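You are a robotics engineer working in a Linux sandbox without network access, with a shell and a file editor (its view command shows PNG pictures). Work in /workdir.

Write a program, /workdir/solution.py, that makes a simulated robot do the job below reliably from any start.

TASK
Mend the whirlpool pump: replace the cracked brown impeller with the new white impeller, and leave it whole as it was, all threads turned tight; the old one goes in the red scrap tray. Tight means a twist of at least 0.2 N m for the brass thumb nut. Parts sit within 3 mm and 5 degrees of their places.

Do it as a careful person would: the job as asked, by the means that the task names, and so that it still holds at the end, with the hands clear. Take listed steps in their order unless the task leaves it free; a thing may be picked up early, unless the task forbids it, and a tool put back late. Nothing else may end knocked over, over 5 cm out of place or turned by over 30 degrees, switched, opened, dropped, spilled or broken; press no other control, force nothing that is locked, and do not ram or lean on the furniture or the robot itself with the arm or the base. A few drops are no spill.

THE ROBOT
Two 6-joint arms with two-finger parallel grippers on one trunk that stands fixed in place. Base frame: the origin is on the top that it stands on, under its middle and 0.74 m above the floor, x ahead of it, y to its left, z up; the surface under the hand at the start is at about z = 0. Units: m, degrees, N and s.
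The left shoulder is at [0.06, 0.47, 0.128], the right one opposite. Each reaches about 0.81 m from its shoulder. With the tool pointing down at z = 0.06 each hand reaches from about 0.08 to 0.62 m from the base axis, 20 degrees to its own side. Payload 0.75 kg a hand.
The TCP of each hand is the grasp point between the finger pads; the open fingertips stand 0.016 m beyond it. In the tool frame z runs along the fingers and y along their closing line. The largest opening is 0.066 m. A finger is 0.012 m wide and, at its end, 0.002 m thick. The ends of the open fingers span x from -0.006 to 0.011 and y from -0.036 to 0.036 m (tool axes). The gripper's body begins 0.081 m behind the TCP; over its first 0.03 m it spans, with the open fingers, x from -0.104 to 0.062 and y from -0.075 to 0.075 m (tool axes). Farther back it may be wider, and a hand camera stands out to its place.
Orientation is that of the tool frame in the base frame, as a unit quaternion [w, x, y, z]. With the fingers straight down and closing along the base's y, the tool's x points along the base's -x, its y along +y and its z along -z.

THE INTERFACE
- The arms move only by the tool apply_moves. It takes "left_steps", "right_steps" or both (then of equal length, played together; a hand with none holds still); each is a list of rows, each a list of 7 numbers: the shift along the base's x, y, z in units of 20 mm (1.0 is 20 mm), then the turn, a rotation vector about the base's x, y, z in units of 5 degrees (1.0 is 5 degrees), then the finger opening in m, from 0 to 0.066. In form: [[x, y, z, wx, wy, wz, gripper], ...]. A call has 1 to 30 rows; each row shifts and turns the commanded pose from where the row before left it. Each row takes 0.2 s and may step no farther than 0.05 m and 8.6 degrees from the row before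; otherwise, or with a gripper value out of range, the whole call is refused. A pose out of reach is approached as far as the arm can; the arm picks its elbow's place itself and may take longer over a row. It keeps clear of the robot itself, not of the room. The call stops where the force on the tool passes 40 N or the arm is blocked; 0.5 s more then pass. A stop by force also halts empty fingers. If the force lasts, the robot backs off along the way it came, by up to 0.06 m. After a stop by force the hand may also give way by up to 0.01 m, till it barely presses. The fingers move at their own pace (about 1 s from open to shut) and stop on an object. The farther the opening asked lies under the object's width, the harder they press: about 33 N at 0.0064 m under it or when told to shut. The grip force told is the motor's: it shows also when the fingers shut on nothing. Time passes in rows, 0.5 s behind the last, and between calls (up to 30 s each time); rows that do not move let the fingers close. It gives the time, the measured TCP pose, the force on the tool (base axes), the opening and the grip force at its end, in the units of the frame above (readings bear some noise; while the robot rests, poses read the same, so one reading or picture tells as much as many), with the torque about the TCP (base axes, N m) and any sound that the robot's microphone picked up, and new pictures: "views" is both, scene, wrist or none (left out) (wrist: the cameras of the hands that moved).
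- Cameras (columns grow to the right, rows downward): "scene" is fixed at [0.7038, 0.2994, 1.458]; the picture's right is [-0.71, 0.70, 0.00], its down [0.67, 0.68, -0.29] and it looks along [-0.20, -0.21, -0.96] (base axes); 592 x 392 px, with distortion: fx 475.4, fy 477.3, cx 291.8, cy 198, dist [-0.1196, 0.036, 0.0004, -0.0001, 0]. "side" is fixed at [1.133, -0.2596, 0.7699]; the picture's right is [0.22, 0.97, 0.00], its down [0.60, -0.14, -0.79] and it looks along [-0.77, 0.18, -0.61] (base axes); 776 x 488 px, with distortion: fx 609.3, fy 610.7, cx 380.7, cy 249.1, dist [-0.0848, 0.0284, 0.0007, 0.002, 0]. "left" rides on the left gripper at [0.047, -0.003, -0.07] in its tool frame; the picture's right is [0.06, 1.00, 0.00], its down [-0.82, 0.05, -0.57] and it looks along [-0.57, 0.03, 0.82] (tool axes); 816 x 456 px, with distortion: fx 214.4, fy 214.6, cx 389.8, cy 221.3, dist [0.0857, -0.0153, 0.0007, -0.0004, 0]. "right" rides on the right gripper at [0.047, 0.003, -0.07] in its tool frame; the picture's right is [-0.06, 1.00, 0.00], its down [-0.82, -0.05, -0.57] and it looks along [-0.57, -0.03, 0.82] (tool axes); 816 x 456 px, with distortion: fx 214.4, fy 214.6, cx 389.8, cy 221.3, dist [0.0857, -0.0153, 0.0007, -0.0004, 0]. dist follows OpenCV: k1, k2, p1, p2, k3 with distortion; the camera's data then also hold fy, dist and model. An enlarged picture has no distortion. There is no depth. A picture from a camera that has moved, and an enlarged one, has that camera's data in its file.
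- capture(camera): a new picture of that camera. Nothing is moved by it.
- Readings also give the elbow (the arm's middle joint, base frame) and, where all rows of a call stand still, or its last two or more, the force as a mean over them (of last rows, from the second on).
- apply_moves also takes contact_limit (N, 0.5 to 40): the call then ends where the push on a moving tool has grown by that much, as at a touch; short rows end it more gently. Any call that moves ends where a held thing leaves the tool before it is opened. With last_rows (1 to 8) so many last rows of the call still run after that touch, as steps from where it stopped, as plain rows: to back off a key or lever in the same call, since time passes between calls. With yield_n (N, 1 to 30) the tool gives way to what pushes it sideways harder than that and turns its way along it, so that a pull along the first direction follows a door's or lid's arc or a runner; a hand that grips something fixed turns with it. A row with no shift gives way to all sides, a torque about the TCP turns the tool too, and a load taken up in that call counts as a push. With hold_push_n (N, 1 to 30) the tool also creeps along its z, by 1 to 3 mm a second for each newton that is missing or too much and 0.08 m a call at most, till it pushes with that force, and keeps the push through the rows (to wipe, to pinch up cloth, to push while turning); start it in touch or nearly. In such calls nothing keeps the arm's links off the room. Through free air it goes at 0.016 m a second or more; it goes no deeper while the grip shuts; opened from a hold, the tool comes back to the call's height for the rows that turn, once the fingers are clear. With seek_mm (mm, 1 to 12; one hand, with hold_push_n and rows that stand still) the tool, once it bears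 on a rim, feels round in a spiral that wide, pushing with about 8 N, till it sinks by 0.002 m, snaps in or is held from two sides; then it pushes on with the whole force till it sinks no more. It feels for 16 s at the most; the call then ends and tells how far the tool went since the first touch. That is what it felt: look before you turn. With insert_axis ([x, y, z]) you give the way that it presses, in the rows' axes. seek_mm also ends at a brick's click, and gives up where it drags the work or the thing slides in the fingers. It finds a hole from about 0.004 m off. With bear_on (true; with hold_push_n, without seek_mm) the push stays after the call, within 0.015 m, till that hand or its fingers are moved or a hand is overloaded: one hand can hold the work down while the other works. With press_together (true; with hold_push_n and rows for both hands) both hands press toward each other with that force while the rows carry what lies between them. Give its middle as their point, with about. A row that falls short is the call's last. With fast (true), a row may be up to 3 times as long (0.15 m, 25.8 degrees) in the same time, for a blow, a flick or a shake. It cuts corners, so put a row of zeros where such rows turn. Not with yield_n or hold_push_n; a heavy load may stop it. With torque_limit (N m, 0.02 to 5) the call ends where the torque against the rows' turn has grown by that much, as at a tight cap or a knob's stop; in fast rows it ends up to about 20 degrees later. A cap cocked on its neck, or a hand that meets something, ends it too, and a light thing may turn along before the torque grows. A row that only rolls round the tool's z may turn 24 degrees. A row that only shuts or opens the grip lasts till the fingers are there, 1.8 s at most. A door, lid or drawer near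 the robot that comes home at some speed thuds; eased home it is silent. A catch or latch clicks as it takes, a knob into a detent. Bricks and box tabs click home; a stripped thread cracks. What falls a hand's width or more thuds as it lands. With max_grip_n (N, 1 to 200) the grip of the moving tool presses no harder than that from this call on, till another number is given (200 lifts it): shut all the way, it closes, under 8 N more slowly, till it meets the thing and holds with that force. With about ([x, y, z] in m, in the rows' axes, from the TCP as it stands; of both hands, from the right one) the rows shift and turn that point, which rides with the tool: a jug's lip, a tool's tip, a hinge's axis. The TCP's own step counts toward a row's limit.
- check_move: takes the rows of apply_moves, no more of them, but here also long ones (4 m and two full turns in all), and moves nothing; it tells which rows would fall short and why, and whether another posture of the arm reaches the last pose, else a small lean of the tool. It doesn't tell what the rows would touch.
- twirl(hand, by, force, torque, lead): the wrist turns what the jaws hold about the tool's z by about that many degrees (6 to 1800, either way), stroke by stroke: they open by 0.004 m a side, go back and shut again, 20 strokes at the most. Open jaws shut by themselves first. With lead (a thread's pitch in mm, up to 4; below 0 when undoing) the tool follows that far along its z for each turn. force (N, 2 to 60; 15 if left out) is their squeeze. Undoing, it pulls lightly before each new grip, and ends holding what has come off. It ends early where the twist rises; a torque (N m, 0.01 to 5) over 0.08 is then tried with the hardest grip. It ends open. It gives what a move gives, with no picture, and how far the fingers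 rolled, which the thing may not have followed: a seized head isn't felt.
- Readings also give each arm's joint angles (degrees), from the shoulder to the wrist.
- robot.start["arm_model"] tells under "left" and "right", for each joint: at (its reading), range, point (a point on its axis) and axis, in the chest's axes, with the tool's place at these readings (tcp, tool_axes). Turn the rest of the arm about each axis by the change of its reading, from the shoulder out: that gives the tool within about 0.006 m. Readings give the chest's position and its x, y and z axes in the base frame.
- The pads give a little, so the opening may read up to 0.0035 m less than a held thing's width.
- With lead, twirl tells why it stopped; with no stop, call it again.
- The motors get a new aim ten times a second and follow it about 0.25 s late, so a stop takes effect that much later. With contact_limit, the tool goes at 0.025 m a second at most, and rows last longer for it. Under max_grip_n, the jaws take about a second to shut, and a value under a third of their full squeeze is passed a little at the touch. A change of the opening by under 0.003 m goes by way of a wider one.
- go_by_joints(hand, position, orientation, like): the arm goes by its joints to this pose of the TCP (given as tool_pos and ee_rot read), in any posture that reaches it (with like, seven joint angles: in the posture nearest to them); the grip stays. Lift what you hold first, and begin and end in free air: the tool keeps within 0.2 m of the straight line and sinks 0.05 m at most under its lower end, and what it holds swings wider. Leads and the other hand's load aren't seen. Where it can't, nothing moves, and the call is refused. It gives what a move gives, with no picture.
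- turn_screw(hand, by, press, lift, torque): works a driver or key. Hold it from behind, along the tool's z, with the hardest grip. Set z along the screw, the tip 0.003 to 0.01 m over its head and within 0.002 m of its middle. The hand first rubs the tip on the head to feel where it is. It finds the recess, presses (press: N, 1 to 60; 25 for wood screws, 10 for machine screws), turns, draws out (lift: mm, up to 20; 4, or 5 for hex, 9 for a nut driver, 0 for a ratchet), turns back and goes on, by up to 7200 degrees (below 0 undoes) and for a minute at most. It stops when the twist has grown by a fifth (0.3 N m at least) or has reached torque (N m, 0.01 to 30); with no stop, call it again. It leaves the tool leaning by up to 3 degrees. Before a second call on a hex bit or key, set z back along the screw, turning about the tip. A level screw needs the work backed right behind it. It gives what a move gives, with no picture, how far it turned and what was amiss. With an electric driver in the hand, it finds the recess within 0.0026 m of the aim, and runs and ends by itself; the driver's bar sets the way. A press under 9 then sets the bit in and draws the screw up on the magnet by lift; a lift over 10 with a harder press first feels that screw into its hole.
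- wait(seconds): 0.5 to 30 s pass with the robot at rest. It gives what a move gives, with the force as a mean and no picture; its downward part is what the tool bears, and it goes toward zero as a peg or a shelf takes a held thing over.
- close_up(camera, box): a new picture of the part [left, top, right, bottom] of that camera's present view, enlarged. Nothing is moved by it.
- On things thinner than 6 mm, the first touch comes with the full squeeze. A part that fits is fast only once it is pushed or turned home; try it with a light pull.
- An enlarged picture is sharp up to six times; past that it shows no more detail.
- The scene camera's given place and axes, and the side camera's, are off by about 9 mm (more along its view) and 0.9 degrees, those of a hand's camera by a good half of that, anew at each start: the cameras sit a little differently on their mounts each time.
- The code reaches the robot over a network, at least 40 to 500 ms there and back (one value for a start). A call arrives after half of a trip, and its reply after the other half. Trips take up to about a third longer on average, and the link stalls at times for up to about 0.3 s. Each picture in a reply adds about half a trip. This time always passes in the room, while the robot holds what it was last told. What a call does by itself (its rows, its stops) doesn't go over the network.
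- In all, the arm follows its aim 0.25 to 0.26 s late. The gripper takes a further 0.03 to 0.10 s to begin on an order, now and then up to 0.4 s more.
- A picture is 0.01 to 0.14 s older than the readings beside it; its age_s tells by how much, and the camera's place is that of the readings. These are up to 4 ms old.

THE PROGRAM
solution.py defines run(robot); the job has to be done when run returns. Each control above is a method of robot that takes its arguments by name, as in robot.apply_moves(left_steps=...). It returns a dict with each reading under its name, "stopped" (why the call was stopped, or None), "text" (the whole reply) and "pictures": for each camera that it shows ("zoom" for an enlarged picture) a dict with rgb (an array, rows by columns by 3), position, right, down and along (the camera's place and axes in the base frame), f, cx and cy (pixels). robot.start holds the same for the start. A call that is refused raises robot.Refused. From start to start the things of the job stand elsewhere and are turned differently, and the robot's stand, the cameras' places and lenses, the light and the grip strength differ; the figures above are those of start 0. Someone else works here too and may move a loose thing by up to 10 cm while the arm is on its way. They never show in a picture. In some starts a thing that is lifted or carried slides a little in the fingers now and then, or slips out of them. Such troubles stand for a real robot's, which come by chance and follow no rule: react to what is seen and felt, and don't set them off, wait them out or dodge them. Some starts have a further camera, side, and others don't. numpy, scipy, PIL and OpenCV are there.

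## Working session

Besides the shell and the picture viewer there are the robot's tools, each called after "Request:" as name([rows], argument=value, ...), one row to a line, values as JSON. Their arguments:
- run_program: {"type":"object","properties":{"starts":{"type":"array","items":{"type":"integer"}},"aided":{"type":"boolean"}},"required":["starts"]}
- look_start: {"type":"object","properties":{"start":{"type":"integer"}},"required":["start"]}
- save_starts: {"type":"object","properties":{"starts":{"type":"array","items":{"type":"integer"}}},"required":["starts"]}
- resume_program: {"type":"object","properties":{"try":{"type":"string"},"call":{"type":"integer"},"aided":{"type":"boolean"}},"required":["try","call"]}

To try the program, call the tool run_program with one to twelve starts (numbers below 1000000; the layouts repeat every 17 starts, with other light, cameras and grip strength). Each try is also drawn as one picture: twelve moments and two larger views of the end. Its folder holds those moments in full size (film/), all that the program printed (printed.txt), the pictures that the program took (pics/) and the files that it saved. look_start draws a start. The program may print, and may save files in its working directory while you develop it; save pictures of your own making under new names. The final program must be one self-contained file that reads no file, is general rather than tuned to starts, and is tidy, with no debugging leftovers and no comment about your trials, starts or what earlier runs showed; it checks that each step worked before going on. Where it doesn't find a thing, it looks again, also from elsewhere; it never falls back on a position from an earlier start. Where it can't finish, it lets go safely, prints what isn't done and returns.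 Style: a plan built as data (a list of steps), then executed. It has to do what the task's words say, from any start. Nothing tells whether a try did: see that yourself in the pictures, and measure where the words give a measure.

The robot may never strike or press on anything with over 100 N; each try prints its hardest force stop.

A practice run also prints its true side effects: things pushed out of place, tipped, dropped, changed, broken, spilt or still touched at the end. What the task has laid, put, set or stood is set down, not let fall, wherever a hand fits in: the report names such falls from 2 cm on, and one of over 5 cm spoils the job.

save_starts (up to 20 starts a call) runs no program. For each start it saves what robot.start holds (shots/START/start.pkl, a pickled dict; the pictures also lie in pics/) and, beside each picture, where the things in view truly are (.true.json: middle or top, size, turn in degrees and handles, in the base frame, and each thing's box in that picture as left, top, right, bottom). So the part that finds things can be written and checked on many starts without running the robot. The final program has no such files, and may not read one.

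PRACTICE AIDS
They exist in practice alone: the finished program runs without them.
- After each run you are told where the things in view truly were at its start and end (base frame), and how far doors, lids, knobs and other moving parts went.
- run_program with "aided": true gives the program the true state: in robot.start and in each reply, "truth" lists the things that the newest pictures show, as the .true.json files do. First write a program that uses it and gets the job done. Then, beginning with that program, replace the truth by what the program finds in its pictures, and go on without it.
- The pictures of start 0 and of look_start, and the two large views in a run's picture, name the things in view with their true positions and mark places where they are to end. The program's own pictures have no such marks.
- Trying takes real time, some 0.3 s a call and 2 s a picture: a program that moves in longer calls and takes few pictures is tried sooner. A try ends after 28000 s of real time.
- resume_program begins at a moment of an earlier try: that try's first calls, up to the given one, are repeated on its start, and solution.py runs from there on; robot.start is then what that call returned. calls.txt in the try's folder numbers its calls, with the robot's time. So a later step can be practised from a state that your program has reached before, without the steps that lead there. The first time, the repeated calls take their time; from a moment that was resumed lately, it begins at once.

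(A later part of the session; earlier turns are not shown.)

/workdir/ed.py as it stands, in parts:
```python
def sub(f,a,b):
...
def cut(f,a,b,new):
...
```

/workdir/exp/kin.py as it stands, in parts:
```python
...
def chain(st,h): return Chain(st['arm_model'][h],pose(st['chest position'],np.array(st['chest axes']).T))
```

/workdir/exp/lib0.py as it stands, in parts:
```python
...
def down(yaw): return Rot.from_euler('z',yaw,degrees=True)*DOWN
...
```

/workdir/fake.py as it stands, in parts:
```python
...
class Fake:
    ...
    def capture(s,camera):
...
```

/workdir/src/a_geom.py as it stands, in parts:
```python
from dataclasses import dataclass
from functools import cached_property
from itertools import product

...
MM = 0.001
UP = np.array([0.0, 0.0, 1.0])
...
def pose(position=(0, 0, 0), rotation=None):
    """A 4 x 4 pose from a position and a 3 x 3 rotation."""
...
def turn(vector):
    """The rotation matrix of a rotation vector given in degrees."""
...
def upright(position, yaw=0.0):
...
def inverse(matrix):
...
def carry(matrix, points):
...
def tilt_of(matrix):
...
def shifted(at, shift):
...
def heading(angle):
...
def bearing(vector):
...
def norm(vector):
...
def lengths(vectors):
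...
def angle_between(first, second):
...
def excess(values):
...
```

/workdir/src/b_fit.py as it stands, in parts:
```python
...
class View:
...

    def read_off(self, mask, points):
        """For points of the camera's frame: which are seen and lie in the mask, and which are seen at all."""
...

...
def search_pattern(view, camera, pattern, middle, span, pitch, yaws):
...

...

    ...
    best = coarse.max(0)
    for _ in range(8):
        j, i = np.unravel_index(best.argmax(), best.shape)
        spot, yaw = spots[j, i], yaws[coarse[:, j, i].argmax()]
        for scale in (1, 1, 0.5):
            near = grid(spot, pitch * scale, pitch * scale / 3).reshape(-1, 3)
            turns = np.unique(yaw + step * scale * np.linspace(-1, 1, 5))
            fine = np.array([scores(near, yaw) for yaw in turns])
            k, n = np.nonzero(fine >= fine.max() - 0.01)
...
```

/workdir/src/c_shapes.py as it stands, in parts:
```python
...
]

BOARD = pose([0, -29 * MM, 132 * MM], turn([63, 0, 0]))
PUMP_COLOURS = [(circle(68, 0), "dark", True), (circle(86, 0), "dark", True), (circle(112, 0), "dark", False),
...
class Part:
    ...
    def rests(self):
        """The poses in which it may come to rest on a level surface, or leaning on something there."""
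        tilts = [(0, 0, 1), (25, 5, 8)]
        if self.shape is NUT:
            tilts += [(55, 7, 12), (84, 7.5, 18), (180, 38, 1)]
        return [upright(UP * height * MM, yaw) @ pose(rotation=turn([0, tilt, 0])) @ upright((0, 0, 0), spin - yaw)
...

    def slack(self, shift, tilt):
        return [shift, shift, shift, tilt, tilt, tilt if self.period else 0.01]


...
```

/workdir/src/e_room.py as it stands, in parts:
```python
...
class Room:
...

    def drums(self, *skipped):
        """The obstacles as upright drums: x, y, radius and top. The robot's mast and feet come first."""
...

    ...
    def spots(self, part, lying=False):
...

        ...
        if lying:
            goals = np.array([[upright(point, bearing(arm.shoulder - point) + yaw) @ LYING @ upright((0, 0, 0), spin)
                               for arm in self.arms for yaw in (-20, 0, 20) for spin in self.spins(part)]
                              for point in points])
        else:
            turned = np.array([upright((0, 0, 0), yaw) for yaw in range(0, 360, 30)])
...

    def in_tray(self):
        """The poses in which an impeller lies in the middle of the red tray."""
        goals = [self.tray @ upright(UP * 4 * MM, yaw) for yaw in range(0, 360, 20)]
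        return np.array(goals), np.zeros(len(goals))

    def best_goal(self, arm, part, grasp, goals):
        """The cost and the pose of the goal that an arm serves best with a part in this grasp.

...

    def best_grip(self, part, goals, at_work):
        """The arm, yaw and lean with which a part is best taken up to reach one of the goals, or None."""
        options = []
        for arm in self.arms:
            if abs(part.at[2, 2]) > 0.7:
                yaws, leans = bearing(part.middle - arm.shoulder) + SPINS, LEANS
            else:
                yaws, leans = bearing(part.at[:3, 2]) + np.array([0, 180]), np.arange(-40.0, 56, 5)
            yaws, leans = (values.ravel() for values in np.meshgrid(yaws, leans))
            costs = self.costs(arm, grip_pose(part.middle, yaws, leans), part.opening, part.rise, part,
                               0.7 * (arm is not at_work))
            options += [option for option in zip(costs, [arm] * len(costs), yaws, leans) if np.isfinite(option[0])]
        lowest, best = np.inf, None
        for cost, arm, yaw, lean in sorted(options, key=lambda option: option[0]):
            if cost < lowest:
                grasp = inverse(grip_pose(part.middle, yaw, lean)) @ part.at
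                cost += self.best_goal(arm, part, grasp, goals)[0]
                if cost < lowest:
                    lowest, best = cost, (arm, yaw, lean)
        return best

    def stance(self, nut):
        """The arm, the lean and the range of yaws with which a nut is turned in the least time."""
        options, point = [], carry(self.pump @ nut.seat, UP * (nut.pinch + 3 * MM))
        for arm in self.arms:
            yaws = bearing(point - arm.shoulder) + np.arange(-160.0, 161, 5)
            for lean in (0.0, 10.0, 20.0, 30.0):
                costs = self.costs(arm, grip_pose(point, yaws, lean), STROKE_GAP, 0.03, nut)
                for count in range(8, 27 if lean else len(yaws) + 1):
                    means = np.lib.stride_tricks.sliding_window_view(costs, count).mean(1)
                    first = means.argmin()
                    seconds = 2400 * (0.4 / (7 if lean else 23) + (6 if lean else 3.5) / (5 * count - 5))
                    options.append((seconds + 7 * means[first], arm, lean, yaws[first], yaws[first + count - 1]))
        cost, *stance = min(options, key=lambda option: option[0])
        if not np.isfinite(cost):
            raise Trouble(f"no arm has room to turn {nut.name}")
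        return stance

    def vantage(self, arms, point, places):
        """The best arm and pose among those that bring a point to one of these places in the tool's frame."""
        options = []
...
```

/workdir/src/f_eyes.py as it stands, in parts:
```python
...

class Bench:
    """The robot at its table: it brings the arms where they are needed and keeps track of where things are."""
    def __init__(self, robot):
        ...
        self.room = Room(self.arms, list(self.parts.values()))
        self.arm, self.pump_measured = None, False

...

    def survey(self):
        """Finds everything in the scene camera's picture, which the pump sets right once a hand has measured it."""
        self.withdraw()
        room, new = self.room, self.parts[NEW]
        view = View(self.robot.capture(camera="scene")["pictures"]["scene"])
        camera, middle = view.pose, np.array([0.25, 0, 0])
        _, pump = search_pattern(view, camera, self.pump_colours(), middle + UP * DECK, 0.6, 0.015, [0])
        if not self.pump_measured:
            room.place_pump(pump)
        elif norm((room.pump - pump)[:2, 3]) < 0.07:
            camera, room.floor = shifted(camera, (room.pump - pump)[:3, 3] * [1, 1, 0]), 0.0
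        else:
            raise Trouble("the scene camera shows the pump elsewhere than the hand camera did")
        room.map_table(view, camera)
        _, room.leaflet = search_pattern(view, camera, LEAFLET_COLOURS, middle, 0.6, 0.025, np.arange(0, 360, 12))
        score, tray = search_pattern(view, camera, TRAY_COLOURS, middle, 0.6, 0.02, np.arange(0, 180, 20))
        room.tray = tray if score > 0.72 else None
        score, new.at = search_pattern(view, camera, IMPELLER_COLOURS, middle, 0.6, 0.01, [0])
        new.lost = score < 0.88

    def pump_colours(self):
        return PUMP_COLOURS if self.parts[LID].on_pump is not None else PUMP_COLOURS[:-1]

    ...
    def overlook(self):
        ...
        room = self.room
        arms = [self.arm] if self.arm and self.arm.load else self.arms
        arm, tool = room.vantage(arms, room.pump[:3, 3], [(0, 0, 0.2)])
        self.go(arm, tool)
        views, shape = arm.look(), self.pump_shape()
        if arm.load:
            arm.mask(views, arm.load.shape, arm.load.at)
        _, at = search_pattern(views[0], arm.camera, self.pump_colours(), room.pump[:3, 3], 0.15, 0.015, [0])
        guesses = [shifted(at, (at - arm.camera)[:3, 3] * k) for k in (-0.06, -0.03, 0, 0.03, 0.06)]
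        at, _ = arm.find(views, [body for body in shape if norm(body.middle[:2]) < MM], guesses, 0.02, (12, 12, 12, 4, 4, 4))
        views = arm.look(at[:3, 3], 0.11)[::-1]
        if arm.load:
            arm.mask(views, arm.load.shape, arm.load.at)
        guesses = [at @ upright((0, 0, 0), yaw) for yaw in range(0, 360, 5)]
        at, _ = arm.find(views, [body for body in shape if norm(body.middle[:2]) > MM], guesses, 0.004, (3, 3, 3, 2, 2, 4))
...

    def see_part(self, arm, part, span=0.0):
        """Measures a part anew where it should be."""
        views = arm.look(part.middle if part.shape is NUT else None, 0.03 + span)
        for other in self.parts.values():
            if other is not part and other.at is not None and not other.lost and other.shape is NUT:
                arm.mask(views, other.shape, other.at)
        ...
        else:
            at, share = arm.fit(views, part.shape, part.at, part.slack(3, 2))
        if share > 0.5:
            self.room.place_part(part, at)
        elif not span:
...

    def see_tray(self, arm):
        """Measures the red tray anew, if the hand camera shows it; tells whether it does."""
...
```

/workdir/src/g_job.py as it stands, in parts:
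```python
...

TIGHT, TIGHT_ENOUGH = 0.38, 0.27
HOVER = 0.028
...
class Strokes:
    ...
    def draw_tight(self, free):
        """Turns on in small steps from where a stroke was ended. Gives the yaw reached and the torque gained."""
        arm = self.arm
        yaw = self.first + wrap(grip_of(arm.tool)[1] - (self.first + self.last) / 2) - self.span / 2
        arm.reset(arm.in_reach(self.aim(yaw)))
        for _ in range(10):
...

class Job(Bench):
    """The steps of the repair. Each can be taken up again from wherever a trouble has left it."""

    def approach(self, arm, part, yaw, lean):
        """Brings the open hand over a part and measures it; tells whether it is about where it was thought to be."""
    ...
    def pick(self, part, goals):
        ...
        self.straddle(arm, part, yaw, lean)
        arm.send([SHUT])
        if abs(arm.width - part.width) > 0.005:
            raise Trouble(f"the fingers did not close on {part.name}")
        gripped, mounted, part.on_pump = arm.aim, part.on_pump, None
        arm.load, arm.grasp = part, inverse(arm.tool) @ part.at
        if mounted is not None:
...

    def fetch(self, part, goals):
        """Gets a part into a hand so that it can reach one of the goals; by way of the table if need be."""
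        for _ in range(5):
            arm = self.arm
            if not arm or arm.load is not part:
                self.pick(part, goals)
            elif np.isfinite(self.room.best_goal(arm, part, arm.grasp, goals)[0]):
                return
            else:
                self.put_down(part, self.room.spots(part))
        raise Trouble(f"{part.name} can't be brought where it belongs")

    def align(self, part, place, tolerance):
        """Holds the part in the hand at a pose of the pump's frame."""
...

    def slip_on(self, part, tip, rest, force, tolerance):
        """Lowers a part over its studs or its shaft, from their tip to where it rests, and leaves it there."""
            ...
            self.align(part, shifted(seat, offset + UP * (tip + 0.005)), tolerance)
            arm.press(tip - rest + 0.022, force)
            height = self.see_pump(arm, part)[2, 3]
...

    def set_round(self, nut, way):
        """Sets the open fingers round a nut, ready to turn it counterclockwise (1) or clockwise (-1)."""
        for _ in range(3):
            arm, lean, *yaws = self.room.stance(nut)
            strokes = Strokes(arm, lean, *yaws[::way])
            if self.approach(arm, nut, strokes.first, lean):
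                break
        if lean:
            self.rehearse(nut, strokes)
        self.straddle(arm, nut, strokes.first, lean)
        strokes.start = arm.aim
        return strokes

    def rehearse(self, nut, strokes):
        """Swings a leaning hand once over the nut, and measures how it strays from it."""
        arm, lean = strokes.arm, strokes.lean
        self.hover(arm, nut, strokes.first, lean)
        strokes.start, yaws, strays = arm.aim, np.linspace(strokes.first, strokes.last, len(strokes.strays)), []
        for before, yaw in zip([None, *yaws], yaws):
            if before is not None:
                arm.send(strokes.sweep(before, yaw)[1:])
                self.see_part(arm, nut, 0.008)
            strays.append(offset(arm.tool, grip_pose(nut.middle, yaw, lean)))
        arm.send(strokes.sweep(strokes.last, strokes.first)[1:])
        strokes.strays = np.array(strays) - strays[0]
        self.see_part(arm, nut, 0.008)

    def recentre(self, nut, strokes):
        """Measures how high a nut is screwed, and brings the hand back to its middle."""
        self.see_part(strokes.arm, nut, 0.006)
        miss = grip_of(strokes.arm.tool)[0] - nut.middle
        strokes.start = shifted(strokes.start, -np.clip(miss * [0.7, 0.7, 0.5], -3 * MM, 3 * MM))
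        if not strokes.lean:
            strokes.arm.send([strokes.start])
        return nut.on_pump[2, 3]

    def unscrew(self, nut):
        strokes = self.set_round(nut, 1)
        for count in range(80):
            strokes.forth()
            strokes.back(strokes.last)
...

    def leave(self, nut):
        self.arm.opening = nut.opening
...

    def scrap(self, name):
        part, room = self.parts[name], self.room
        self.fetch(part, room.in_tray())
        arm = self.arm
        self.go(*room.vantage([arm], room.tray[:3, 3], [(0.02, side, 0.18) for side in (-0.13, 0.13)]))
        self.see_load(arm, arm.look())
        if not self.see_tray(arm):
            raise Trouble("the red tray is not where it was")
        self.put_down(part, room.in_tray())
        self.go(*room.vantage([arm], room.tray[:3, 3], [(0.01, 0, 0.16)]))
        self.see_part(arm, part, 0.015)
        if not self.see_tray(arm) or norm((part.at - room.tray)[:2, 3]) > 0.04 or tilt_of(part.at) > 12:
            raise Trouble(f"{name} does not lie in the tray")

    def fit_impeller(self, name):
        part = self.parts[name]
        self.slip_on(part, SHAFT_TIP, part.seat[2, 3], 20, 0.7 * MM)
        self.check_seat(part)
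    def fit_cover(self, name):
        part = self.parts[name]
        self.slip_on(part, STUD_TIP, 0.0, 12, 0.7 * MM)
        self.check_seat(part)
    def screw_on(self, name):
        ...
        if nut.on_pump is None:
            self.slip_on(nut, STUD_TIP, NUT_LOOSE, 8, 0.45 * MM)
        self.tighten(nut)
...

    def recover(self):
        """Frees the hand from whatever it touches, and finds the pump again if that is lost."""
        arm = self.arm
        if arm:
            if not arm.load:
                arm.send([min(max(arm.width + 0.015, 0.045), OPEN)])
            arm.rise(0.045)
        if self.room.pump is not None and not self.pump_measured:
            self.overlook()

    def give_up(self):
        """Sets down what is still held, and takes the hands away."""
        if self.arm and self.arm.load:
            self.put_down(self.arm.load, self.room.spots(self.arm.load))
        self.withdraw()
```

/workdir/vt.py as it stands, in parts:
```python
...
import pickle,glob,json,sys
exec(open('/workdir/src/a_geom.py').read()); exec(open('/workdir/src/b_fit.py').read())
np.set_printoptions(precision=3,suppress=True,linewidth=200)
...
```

```bash
cd /workdir && python3 - <<'EOF'
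from ed import *
c,d,e,f,g='src/c_shapes.py','src/d_arm.py','src/e_room.py','src/f_eyes.py','src/g_job.py'
sub(c,'[(0, 0, 1), (25, 5, 8)]','[(0, 0, 1), (22, 5, 8)]')
sub(c,'(84, 7.5, 18)','(84, 10, 18)')
sub(c,'''    def slack(self''','''    def grasp(self, tool):
        """Its pose in the frame of a tool that grips it; a round part counts as turned square to the fingers."""
        grasp = inverse(tool) @ self.at
        return grasp if self.period else grasp @ upright((0, 0, 0), bearing(grasp[1]) - 90)

    def slack(self''')
sub(c,'''BOARD = pose''','''LYING = pose(UP * 10 * MM, turn([0, -84, 0]))

BOARD = pose''')
sub(e,'''            goals = np.array([[upright(point, bearing(arm.shoulder - point) + yaw) @ LYING @ upright((0, 0, 0), spin)
                               for arm in self.arms for yaw in (-20, 0, 20) for spin in self.spins(part)]
                              for point in points])
''','''            goals = np.array([[upright(point, bearing(point - arm.shoulder)) @ LYING for arm in self.arms]
                              for point in points])
''')
cut(e,'    def in_tray(self','    def best_goal','''    def in_tray(self):
        """The poses in which an impeller lies about in the middle of the red tray, and what speaks against each."""
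        spots = grid(UP * 4 * MM, 0.012, 0.012).reshape(-1, 3)
        goals = [self.tray @ upright(spot, yaw) for spot in spots for yaw in range(0, 360, 20)]
        return np.array(goals), np.repeat(150 * lengths(spots[:, :2]), 18)

''')
cut(e,'    def best_grip(self','    def vantage(self','''    def best_grip(self, part, goals, at_work):
        """The arm with which a part is best taken up to reach one of the goals, and its tool's facing, or None.

        A facing is the tool's pose for a grip at the origin.
        """
        options, axis, tilted = [], part.at[:3, 2], tilt_of(part.at) > 15
        planned = replace(part, at=shifted(part.at, UP * excess(0.013 - part.middle[2])))
        for arm in self.arms:
            yaws = np.append(bearing(part.middle - arm.shoulder) + SPINS, [bearing(axis), bearing(-axis)] * int(tilted))
            facings = grip_pose(np.zeros(3), yaws[:, None], np.arange(-50.0, 56, 5) if tilted else LEANS).reshape(-1, 4, 4)
            askew = np.abs(facings[:, :3, 1] @ axis)
            costs = self.costs(arm, shifted(facings, planned.middle), part.opening, part.rise, part,
                               np.where(askew < 0.45, 15 * askew * tilted, np.inf) + 0.7 * (arm is not at_work))
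            options += [(cost, arm, facing) for cost, facing in zip(costs, facings) if np.isfinite(cost)]
        lowest, best = np.inf, None
        for cost, arm, facing in sorted(options, key=lambda option: option[0]):
            if cost < lowest:
                cost += self.best_goal(arm, part, part.grasp(shifted(facing, part.middle)), goals)[0]
                if cost < lowest:
                    lowest, best = cost, (arm, facing)
        return best

    def stance(self, nut):
        """The arm, its tool's facing and the range of rolls from that with which a nut is turned in the least time.

        Where the hand has to lean to reach the nut, it wobbles as it rolls, and that limits the range.
        """
        options, point, rolls = [], carry(self.pump @ nut.seat, UP * (nut.pinch + 3 * MM)), np.arange(-160.0, 161, 5)
        for arm, lean in product(self.arms, np.arange(0, 31, 2.5)):
            facing = grip_pose(np.zeros(3), bearing(point - arm.shoulder), lean)
            tools = shifted(rolled(facing, rolls), point)
            wobble = np.abs(angle_between(tools[:, :3, 1], UP) - 90)
            costs = self.costs(arm, tools, STROKE_GAP, 0.03, nut, np.where(wobble < WOBBLE, lean / 2, np.inf))
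            for count in range(7, len(rolls) + 1):
                means = np.lib.stride_tricks.sliding_window_view(costs, count).mean(1)
                first = means.argmin()
                seconds = 2400 * 4.0 / (5 * count - 5) + 7 * means[first]
                options.append((seconds, arm, facing, rolls[first], rolls[first + count - 1]))
        cost, *stance = min(options, key=lambda option: option[0])
        if not np.isfinite(cost):
            raise Trouble(f"no arm has room to turn {nut.name}")
        return stance

''')
sub('src/a_geom.py','import dataclass','import dataclass, replace')
sub('src/a_geom.py','from itertools import product','from itertools import islice, product')

# ---- eyes
sub(f,'self.arm, self.pump_measured = None, False','self.arm, self.pump_measured, self.scene = None, False, None')
cut(f,'    def survey(self','    def pump_colours','''    def survey(self):
        """Finds everything in the scene camera's picture, which the pump sets right once a hand has measured it."""
        self.withdraw()
        room, new = self.room, self.parts[NEW]
        view = View(self.robot.capture(camera="scene")["pictures"]["scene"])
        camera, middle = view.pose, np.array([0.25, 0, 0])
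        _, pump = search_pattern(view, camera, self.pump_colours(), middle + UP * DECK, 0.6, 0.015, [0])
        if not self.pump_measured:
            room.place_pump(pump)
        elif norm((room.pump - pump)[:2, 3]) < 0.07:
            camera, room.floor = shifted(camera, (room.pump - pump)[:3, 3] * [1, 1, 0]), 0.0
        else:
            self.pump_measured = False
            raise Trouble("the scene camera shows the pump elsewhere than the hand camera did")
        room.map_table(view, camera)
        _, room.leaflet = search_pattern(view, camera, LEAFLET_COLOURS, middle, 0.6, 0.025, np.arange(0, 360, 12))
        _, room.tray = search_pattern(view, camera, TRAY_COLOURS, middle, 0.6, 0.02, np.arange(0, 180, 20))
        if all(part.on_pump is not None for part in self.parts.values() if part is not new):
            score, new.at = search_pattern(view, camera, IMPELLER_COLOURS, middle, 0.6, 0.01, [0])
            new.lost, self.scene = score < 0.88, (view, camera)

''')
sub(f,'''        arms = [self.arm] if self.arm and self.arm.load else self.arms
        arm, tool = room.vantage(arms, room.pump[:3, 3], [(0, 0, 0.2)])
''','''        arm, tool = room.vantage(self.arms, room.pump[:3, 3], [(0, 0, 0.2)])
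''')
sub(f,'''        views, shape = arm.look(), self.pump_shape()
        if arm.load:
            arm.mask(views, arm.load.shape, arm.load.at)
''','''        views, shape = arm.look(), self.pump_shape()
''')
sub(f,'''        views = arm.look(at[:3, 3], 0.11)[::-1]
        if arm.load:
            arm.mask(views, arm.load.shape, arm.load.at)
''','''        views = arm.look(at[:3, 3], 0.11)[::-1]
''')
sub(f,'''        if arm.load:
            self.see_load(arm, views)
        if span:
''','''        if arm.load:
            self.see_load(arm, views)
        if arm.load and arm.load.name == LID:
            return self.glimpse_pump(arm, views)
        if span:
''')
sub(f,'''    def see_part(self''','''    def glimpse_pump(self, arm, views):
        """Like see_pump with the cover in the hand, which hides all but some of the flange, at best."""
        at, share = arm.fit(views, FLANGE, self.room.pump, (2.5, 2.5, 2, 0.2, 0.2, 0.2))
        if share > 0.35:
            self.room.place_pump(at)
        arm.load.at = arm.tool @ arm.grasp
        return inverse(self.room.pump) @ arm.load.at

    def mask_others(self, arm, views, part):
        for other in self.parts.values():
            if other is not part and other.at is not None and not other.lost:
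                if other.shape is NUT or other.on_pump is None:
                    arm.mask(views, other.shape, other.at)

    def see_part(self''')
cut(f,'        for other in self.parts.values():\n            if other is not part and other.at is not None and not other.lost and other.shape is NUT','        else:\n            at, share = arm.fit(views, part.shape, part.at','''        self.mask_others(arm, views, part)
        if span:
            yaws = range(-30, 30, 10) if part.period == 60 else (-6, 0, 6) if part.period else (0,)
            heights, slack = ((-12, -4, 4, 12), (8, 6)) if span > 0.015 else ((-5, 0, 5), (6, 3))
            guesses = [shifted(part.at, UP * z * MM) @ upright((0, 0, 0), yaw) for z in heights for yaw in yaws]
            at, share = arm.find(views, part.shape, guesses, span, part.slack(*slack), 6)
''')
sub(f,'''        if share > 0.5:
            self.room.place_part(part, at)''','''        if share > 0.57:
            self.room.place_part(part, at)''')
cut(f,'    def see_tray(self',None,'''    def see_tray(self, arm, spot):
        """Looks for the red tray round a spot, past the brown impeller; tells whether it is there."""
        old, room = self.parts[OLD], self.room
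        self.go(*room.vantage([arm], spot, [(0.02, side, 0.18) for side in (-0.13, 0.13)] if arm.load else [OVERHEAD]))
        views = arm.look()
        if arm.load:
            self.see_load(arm, views)
        else:
            arm.mask(views, old.shape, old.at)
        score, at = search_pattern(views[0], arm.camera, TRAY_COLOURS, spot, 0.12, 0.015, np.arange(0, 180, 15))
        if score > 0.8:
            room.tray = at
        return score > 0.8

    # ---- looking for what is lost

    def changes(self):
        """The places on the table at which the scene camera shows something new that no known part explains."""
        self.withdraw()
        before, camera = self.scene
        now = View(self.robot.capture(camera="scene")["pictures"]["scene"])
        for part in self.parts.values():
            if part.at is not None and not part.lost:
                now.hide(carry(inverse(camera) @ part.at, circle(part.radius + 0.01, part.height / 2)))
        points = carry(camera, now.rays(now.changed_spots(before)))
        eye = camera[:3, 3]
        return eye + (points - eye) * (eye[2] / (eye[2] - points[:, 2:]))

    def hiding_places(self, last):
        """Where to look for a thing: where it last was, where the scene has changed, and then all round."""
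        yield last
        spots = self.changes()
        yield from sorted(spots[:5], key=lambda spot: norm(spot - last))
        spots = grid(last, 0.4, 0.13).reshape(-1, 3)
        yield from sorted(spots, key=lambda spot: norm(spot - last))[1:]

    def inspect(self, part, spot):
        """Looks from above for a part in any pose round a spot, on the table or the pump; tells whether it is there."""
        room = self.room
        on_deck = norm((spot - room.pump[:3, 3])[:2]) < 0.12
        level = spot + UP * (room.pump[2, 3] + 0.012 if on_deck else 0)
        arm, tool = room.vantage(self.arms, level, [OVERHEAD])
        self.prepare(arm)
        arm.opening = OPEN
        self.go(arm, tool)
        views = arm.look()
        self.mask_others(arm, views, part)
        guesses = [shifted(rest, level + UP * z * MM) for rest in part.rests() for z in ((-10, 6) if on_deck else (0,))]
        at, share = arm.find(views, part.shape, guesses, 0.075, part.slack(10, 12), 20)
        if share > 0.5:
            views = arm.look(carry(at, UP * part.height / 2), part.radius + 0.02)
            self.mask_others(arm, views, part)
            at, share = arm.find(views[::-1], part.shape, [at], 0.003, part.slack(8, 10))
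        if share < 0.62 or (part.shape is IMPELLER and self.looks_pale(arm, views[0], at) != (part.name == NEW)):
            return False
        part.at, part.lost, part.on_pump = at, False, None
        seen = inverse(room.pump @ part.seat) @ at
        if part.shape is NUT and norm(seen[:2, 3]) < 0.007 and -0.008 < seen[2, 3] < 0.014 and tilt_of(seen) < 8:
            part.on_pump = shifted(part.seat, UP * (NUT_LOOSE - NUT_TIGHT))
            room.place_pump(room.pump)
        return True

    @staticmethod
    def looks_pale(arm, view, at):
        pale, seen = view.read_off(view.tints["pale"], carry(inverse(arm.camera) @ at, grid(UP * 0.003, 0.024, 0.004)))
        return pale.sum() > 0.2 * seen.sum()

    def locate(self, part):
        """Finds a part that is not where it should be."""
        spots = self.hiding_places(part.at[:3, 3] * [1, 1, 0])
        for spot in islice(filter(self.room.within_reach, spots), 16):
            if self.inspect(part, spot):
                return
        raise Trouble(f"{part.name} is nowhere to be seen")
''')
sub(f,'''class Bench:''','''OVERHEAD = (0.005, 0, 0.17)


class Bench:''')
sub(e,'''    def drums(self''','''    def within_reach(self, spot):
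        """Whether a hand can look down on a spot of the table."""
        reach = min(norm((spot - arm.shoulder)[:2]) for arm in self.arms)
        return 0.15 < reach < 0.72 and norm(spot[:2]) > 0.06

    def drums(self''')
sub('src/b_fit.py','''    def read_off(self''','''    def changed_spots(self, before):
        """The pixels at which this picture differs from an earlier one of the same camera, the clearest first."""
        now, then = (np.log(view.smooth + 12) for view in (self, before))
        now -= np.median(now - then, (0, 1))
        near = np.ones((3, 3), np.uint8)
        gaps = excess(now - cv2.dilate(then, near)) + excess(cv2.erode(then, near) - now)
        gaps = cv2.GaussianBlur(gaps.max(2), (0, 0), 2.5) * (self.hidden == 0)
        rows, columns = np.nonzero((gaps >= cv2.dilate(gaps, np.ones((25, 25), np.uint8))) & (gaps > 0.03))
        return np.column_stack([columns, rows])[np.argsort(-gaps[rows, columns])]

    def read_off(self''')

# ---- job
cut(g,'TIGHT, TIGHT_ENOUGH','class Job','''TIGHT, TIGHT_ENOUGH = 0.36, 0.27
FEELING = [(0, 0, 0), (0, 0, 1), (0, 0, -1), (1, 0, 0), (-1, 0, 0), (0, 1, 0), (0, -1, 0), (0, 0, 2), (0, 0, -2),
           (2, 0, 0), (-2, 0, 0)]


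class Strokes:
    """The turning of a nut by a hand that only rolls its wrist, to and fro between two angles.

    The nut is run along its thread with a light grip, which slips rather than forces anything. The full grip is
    used only for a few degrees, at the roll at which a leaning hand sits square on the nut.
    """

    def __init__(self, arm, first, last):
        self.arm, self.start, self.first, self.last = arm, arm.aim, first, last
        self.way, self.idle = np.sign(last - first), [0.05]
        self.square = np.clip(0, min(first, last) + 15, max(first, last) - 15) - 15 * self.way

    def sweep(self, start, end, pace=23.0):
        count = int(np.ceil(abs(end - start) / pace))
        return rolled(self.start, np.linspace(start, end, count + 1) - self.first)

    def check_grip(self):
        if self.arm.width < 0.018:
            raise Trouble("the fingers have no nut between them")

    def spin(self, press=0.0):
        """Turns the nut about once round, pressing down by so much; gives the degrees."""
        span = abs(self.last - self.first)
        count = int(np.ceil(300 / span))
        for _ in range(count):
            self.arm.send([SHUT, *shifted(self.sweep(self.first, self.last), -UP * press)], LIGHT_GRIP)
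            self.check_grip()
            self.idle.append(self.arm.torque)
            self.arm.send([STROKE_GAP, *self.sweep(self.last, self.first)])
        return count * span

    def loosen(self):
        end = self.square + 30 * self.way
        self.arm.send([*self.sweep(self.first, self.square), SHUT, *self.sweep(self.square, end, 6)])
        self.check_grip()
        self.arm.send([STROKE_GAP, *self.sweep(end, self.first)])

    def draw_tight(self):
        """Turns on in small steps while the torque grows; gives how much it has grown."""
        arm, idle = self.arm, np.clip(np.median(self.idle), 0, 0.1)
        arm.send([*self.sweep(self.first, self.square), SHUT])
        self.check_grip()
        for angle in np.arange(2, 31, 2):
            roll = self.square + angle * self.way
            arm.send(self.sweep(roll, roll))
            torque = arm.torque - idle
            if torque > TIGHT or (angle >= 6 and torque < 0.1):
                break
        arm.send([STROKE_GAP, *self.sweep(roll, self.first)])
        return torque


''')
cut(g,'    def approach(self','        arm.send([SHUT])\n        if abs(arm.width','''    def approach(self, arm, part, facing):
        """Brings the open hand over a part and measures it; tells whether it is about where it was thought to be."""
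        self.prepare(arm)
        planned, arm.opening = part.at, part.opening
        self.go(arm, shifted(facing, part.middle + UP * part.rise))
        if part.on_pump is not None:
            self.see_pump(arm, part, 0.03)
        else:
            self.see_part(arm, part, 0.03)
            if not arm.levelled and tilt_of(part.at) < 10:
                part.at = arm.level(part.at)
        return norm((part.at - planned)[:2, 3]) < 0.025

    def hover(self, arm, part, facing):
        """Holds the fingertips just above a part, exactly over it."""
        for _ in range(4):
            arm.settle(shifted(facing, part.middle + UP * (part.rise - 0.018)))
            self.see_part(arm, part)
            if norm((grip_of(arm.tool)[0] - part.middle)[:2]) < 1.5 * MM:
                return

    def straddle(self, arm, part, facing):
        """Sets the open fingers round a part, coming straight down."""
        for _ in range(3):
            self.hover(arm, part, facing)
            arm.rise((part.middle - grip_of(arm.tool)[0])[2])
            self.see_part(arm, part)
            if norm((grip_of(arm.tool)[0] - part.middle)[:2]) < 3 * MM:
                return
            arm.rise(part.rise)
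        raise Trouble(f"the fingers do not get round {part.name}")

    def ways_aside(self, part):
        """The sets of goals at which a part may be laid aside, the better first."""
        yield self.room.spots(part)
        if part.shape is NUT:
            yield self.room.spots(part, lying=True)

    def choose_grip(self, part, goals):
        """The arm and facing to take a part with: for one of the goals if possible, else to lay it better."""
        if part.lost:
            self.locate(part)
        for choice in chain([goals], self.ways_aside(part)):
            grip = self.room.best_grip(part, choice, self.arm)
            if grip:
                return grip
        part.lost = part.on_pump is None
        raise Trouble(f"no arm can take {part.name}")

    def preview(self, arm, cover, facing, goals):
        """Measures the pump from the pose in which the hand will bring the cover, and then see little of it."""
        grasp = cover.grasp(shifted(facing, cover.middle))
        cost, goal = self.room.best_goal(arm, cover, grasp, goals)
        if np.isfinite(cost) and goal[2, 3] > DECK / 2:
            self.prepare(arm)
            arm.opening, tool = cover.opening, shifted(goal, UP * 0.04) @ inverse(grasp)
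            self.go(arm, tool)
            arm.settle(tool, tries=1)
            self.see_pump(arm, span=0.03)

    def pick(self, part, goals):
        """Takes up a part, if possible in a grip that suits one of the goals."""
        for _ in range(3):
            arm, facing = self.choose_grip(part, goals)
            if part.name == LID:
                self.preview(arm, part, facing, goals)
            if self.approach(arm, part, facing):
                break
        self.straddle(arm, part, facing)
''')
sub('src/a_geom.py','import islice, product','import chain, islice, product')
sub(g,'arm.load, arm.grasp = part, inverse(arm.tool) @ part.at','arm.load, arm.grasp = part, part.grasp(arm.tool)')
sub(g,'''            else:
                self.put_down(part, self.room.spots(part))
        raise Trouble(f"{part.name} can't be brought where it belongs")
''','''            else:
                self.set_aside(arm)
        raise Trouble(f"{part.name} can't be brought where it belongs")
''')
sub(g,'''        for _ in range(5):
            arm = self.arm
            if not arm or arm.load is not part:
                self.pick(part, goals)
            elif np.isfinite(self.room.best_goal(arm, part, arm.grasp, goals)[0]):
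                return
''','''        for _ in range(8):
            arm = self.arm
            if not arm or arm.load is not part:
                self.pick(part, goals)
            elif self.can_bring(arm, goals):
                return
''')
sub(g,'''    def fetch(self''','''    def can_bring(self, arm, goals):
        return np.isfinite(self.room.best_goal(arm, arm.load, arm.grasp, goals)[0])

    def set_aside(self, arm):
        """Sets the held part down on the table."""
        self.see_load(arm, arm.look())
        for goals in self.ways_aside(arm.load):
            if self.can_bring(arm, goals):
                return self.put_down(arm.load, goals)
        raise Trouble(f"there is no room to put {arm.load.name} aside")

    def fetch(self''')
sub(g,'''                self.pick(part, goals)
            elif''','''                self.pick(part, goals)
                continue
            self.see_load(arm, arm.look())
            if''')
sub(g,'''                return
            else:
                self.set_aside(arm)
''','''                return
            self.set_aside(arm)
''')
sub(g,'''        """Sets the held part down on the table."""
        self.see_load(arm, arm.look())
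''','''        """Sets the held part down on the table."""
''')
sub(g,'''        arm = self.arm
        self.see_load(arm, arm.look())
        cost, goal = self.room.best_goal''','''        arm = self.arm
        cost, goal = self.room.best_goal''')
cut(g,'    def slip_on(self','            arm.press(tip - rest','''    def slip_on(self, part, tip, rest, force, play):
        """Lowers a part over its studs or its shaft, from their tip to where it rests, and leaves it there.

        Where it meets the tip instead, it feels round in steps of the play that it has.
        """
        room = self.room
        self.fetch(part, room.seats(part))
        arm = self.arm
        _, goal = room.best_goal(arm, part, arm.grasp, room.seats(part))
        seat = shifted(inverse(room.pump) @ goal, -UP * part.seat[2, 3])
        self.go(arm, room.pump @ shifted(seat, UP * (tip + 0.03)) @ inverse(arm.grasp))
        self.see_pump(arm, part, 0.03)
        for ahead, left, round_about in FEELING:
            yaw = grip_of(inverse(room.pump) @ arm.tool)[1]
            place = shifted(seat, play * (ahead * heading(yaw) + left * heading(yaw + 90)) + UP * (tip + 0.006))
            self.align(part, place @ upright((0, 0, 0), round_about * play / MM), play / 2)
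''')
cut(g,'    def set_round(self','    def leave(self','''    def set_round(self, nut, way):
        """Sets the open fingers round a nut, ready to turn it counterclockwise (1) or clockwise (-1)."""
        for _ in range(3):
            arm, facing, *rolls = self.room.stance(nut)
            first, last = rolls[::way]
            facing, = rolled(facing, [first])
            if self.approach(arm, nut, facing):
                break
        self.straddle(arm, nut, facing)
        return Strokes(arm, first, last)

    def recentre(self, nut, strokes):
        """Measures how high a nut is screwed, and brings the hand back to its middle."""
        self.see_part(strokes.arm, nut, 0.006)
        miss = grip_of(strokes.arm.tool)[0] - nut.middle
        strokes.start = shifted(strokes.start, -np.clip(miss * [0.7, 0.7, 0.5], -3 * MM, 3 * MM))
        strokes.arm.send([strokes.start])
        return nut.on_pump[2, 3]

    def unscrew(self, nut):
        strokes = self.set_round(nut, 1)
        height = nut.on_pump[2, 3]
        for count in range(16):
            if count % 3 == 0 and height < NUT_LOOSE - 4 * MM:
                strokes.loosen()
            nut.thread -= strokes.spin()
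            height = self.recentre(nut, strokes)
            if height < NUT_LOOSE - 2 * MM:
                nut.thread = max(nut.thread, 360)
            if nut.thread <= 0:
                break
        self.leave(nut)

    def tighten(self, nut):
        strokes = self.set_round(nut, -1)
        height, torque = nut.on_pump[2, 3], 0.0
        for count in range(14):
            strokes.spin(3 * MM * (height > NUT_LOOSE - 1.5 * MM))
            height = self.recentre(nut, strokes)
            if height < NUT_TIGHT + MM or count > 7:
                torque = strokes.draw_tight()
                if torque > TIGHT_ENOUGH:
                    break
        self.leave(nut)
        height = self.see_pump(strokes.arm, nut, 0.008)[2, 3]
        if torque <= TIGHT_ENOUGH or height > NUT_TIGHT + 2.5 * MM:
            nut.thread = 400 + (NUT_LOOSE - height) / MM * 400
            raise Trouble(f"{nut.name} does not screw down")

''')
cut(g,'    def scrap(self','    def fit_impeller','''    def scrap(self, name):
        part, room = self.parts[name], self.room
        self.fetch(part, room.in_tray())
        if not self.see_tray(self.arm, room.tray[:3, 3]):
            self.survey()
            self.find_tray()
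        self.fetch(part, room.in_tray())
        self.put_down(part, room.in_tray())
        if (not self.see_tray(self.arm, room.tray[:3, 3]) or norm((part.at - room.tray)[:2, 3]) > 0.045
                or tilt_of(part.at) > 12):
            raise Trouble(f"{name} does not lie in the tray")

''')
sub(g,'20, 0.7 * MM)','20, 1.4 * MM)')
sub(g,'0.0, 12, 0.7 * MM)','0.0, 8, 1.8 * MM)')
sub(g,'8, 0.45 * MM)','8, 0.9 * MM)')
cut(g,'    def recover(self',None,'''    def recover(self):
        """Frees the hand from whatever it touches, and finds the pump again if that is lost."""
        arm = self.arm
        if arm:
            if not arm.load:
                arm.send([min(max(arm.width + 0.015, 0.045), OPEN)])
            arm.rise(0.045)
            if arm.load and (arm.load.name == LID or not self.pump_measured):
                self.set_aside(arm)
        if self.room.pump is not None and not self.pump_measured:
            self.survey()
            self.overlook()
            self.survey()

    def give_up(self):
        """Sets down what is still held, and takes the hands away."""
        if self.arm and self.arm.load:
            self.set_aside(self.arm)
        self.withdraw()
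''')
EOF
grep -n "def park" -A12 src/f_eyes.py | head -30
```

```text
24:    def park(self):
25-        if self.arm:
26-            self.go(self.arm, self.arm.parking)
27-            self.arm = None
28-
29-    def withdraw(self):
30-        for arm in sorted(self.arms, key=lambda arm: arm is not self.arm):
31-            if norm((arm.aim - arm.parking)[:3, 3]) > 0.02:
32-                self.go(arm, arm.parking)
33-        self.arm = None
34-
35-    def prepare(self, arm):
36-        """Calibrates an arm's camera over bare wood before that arm first handles something."""
```

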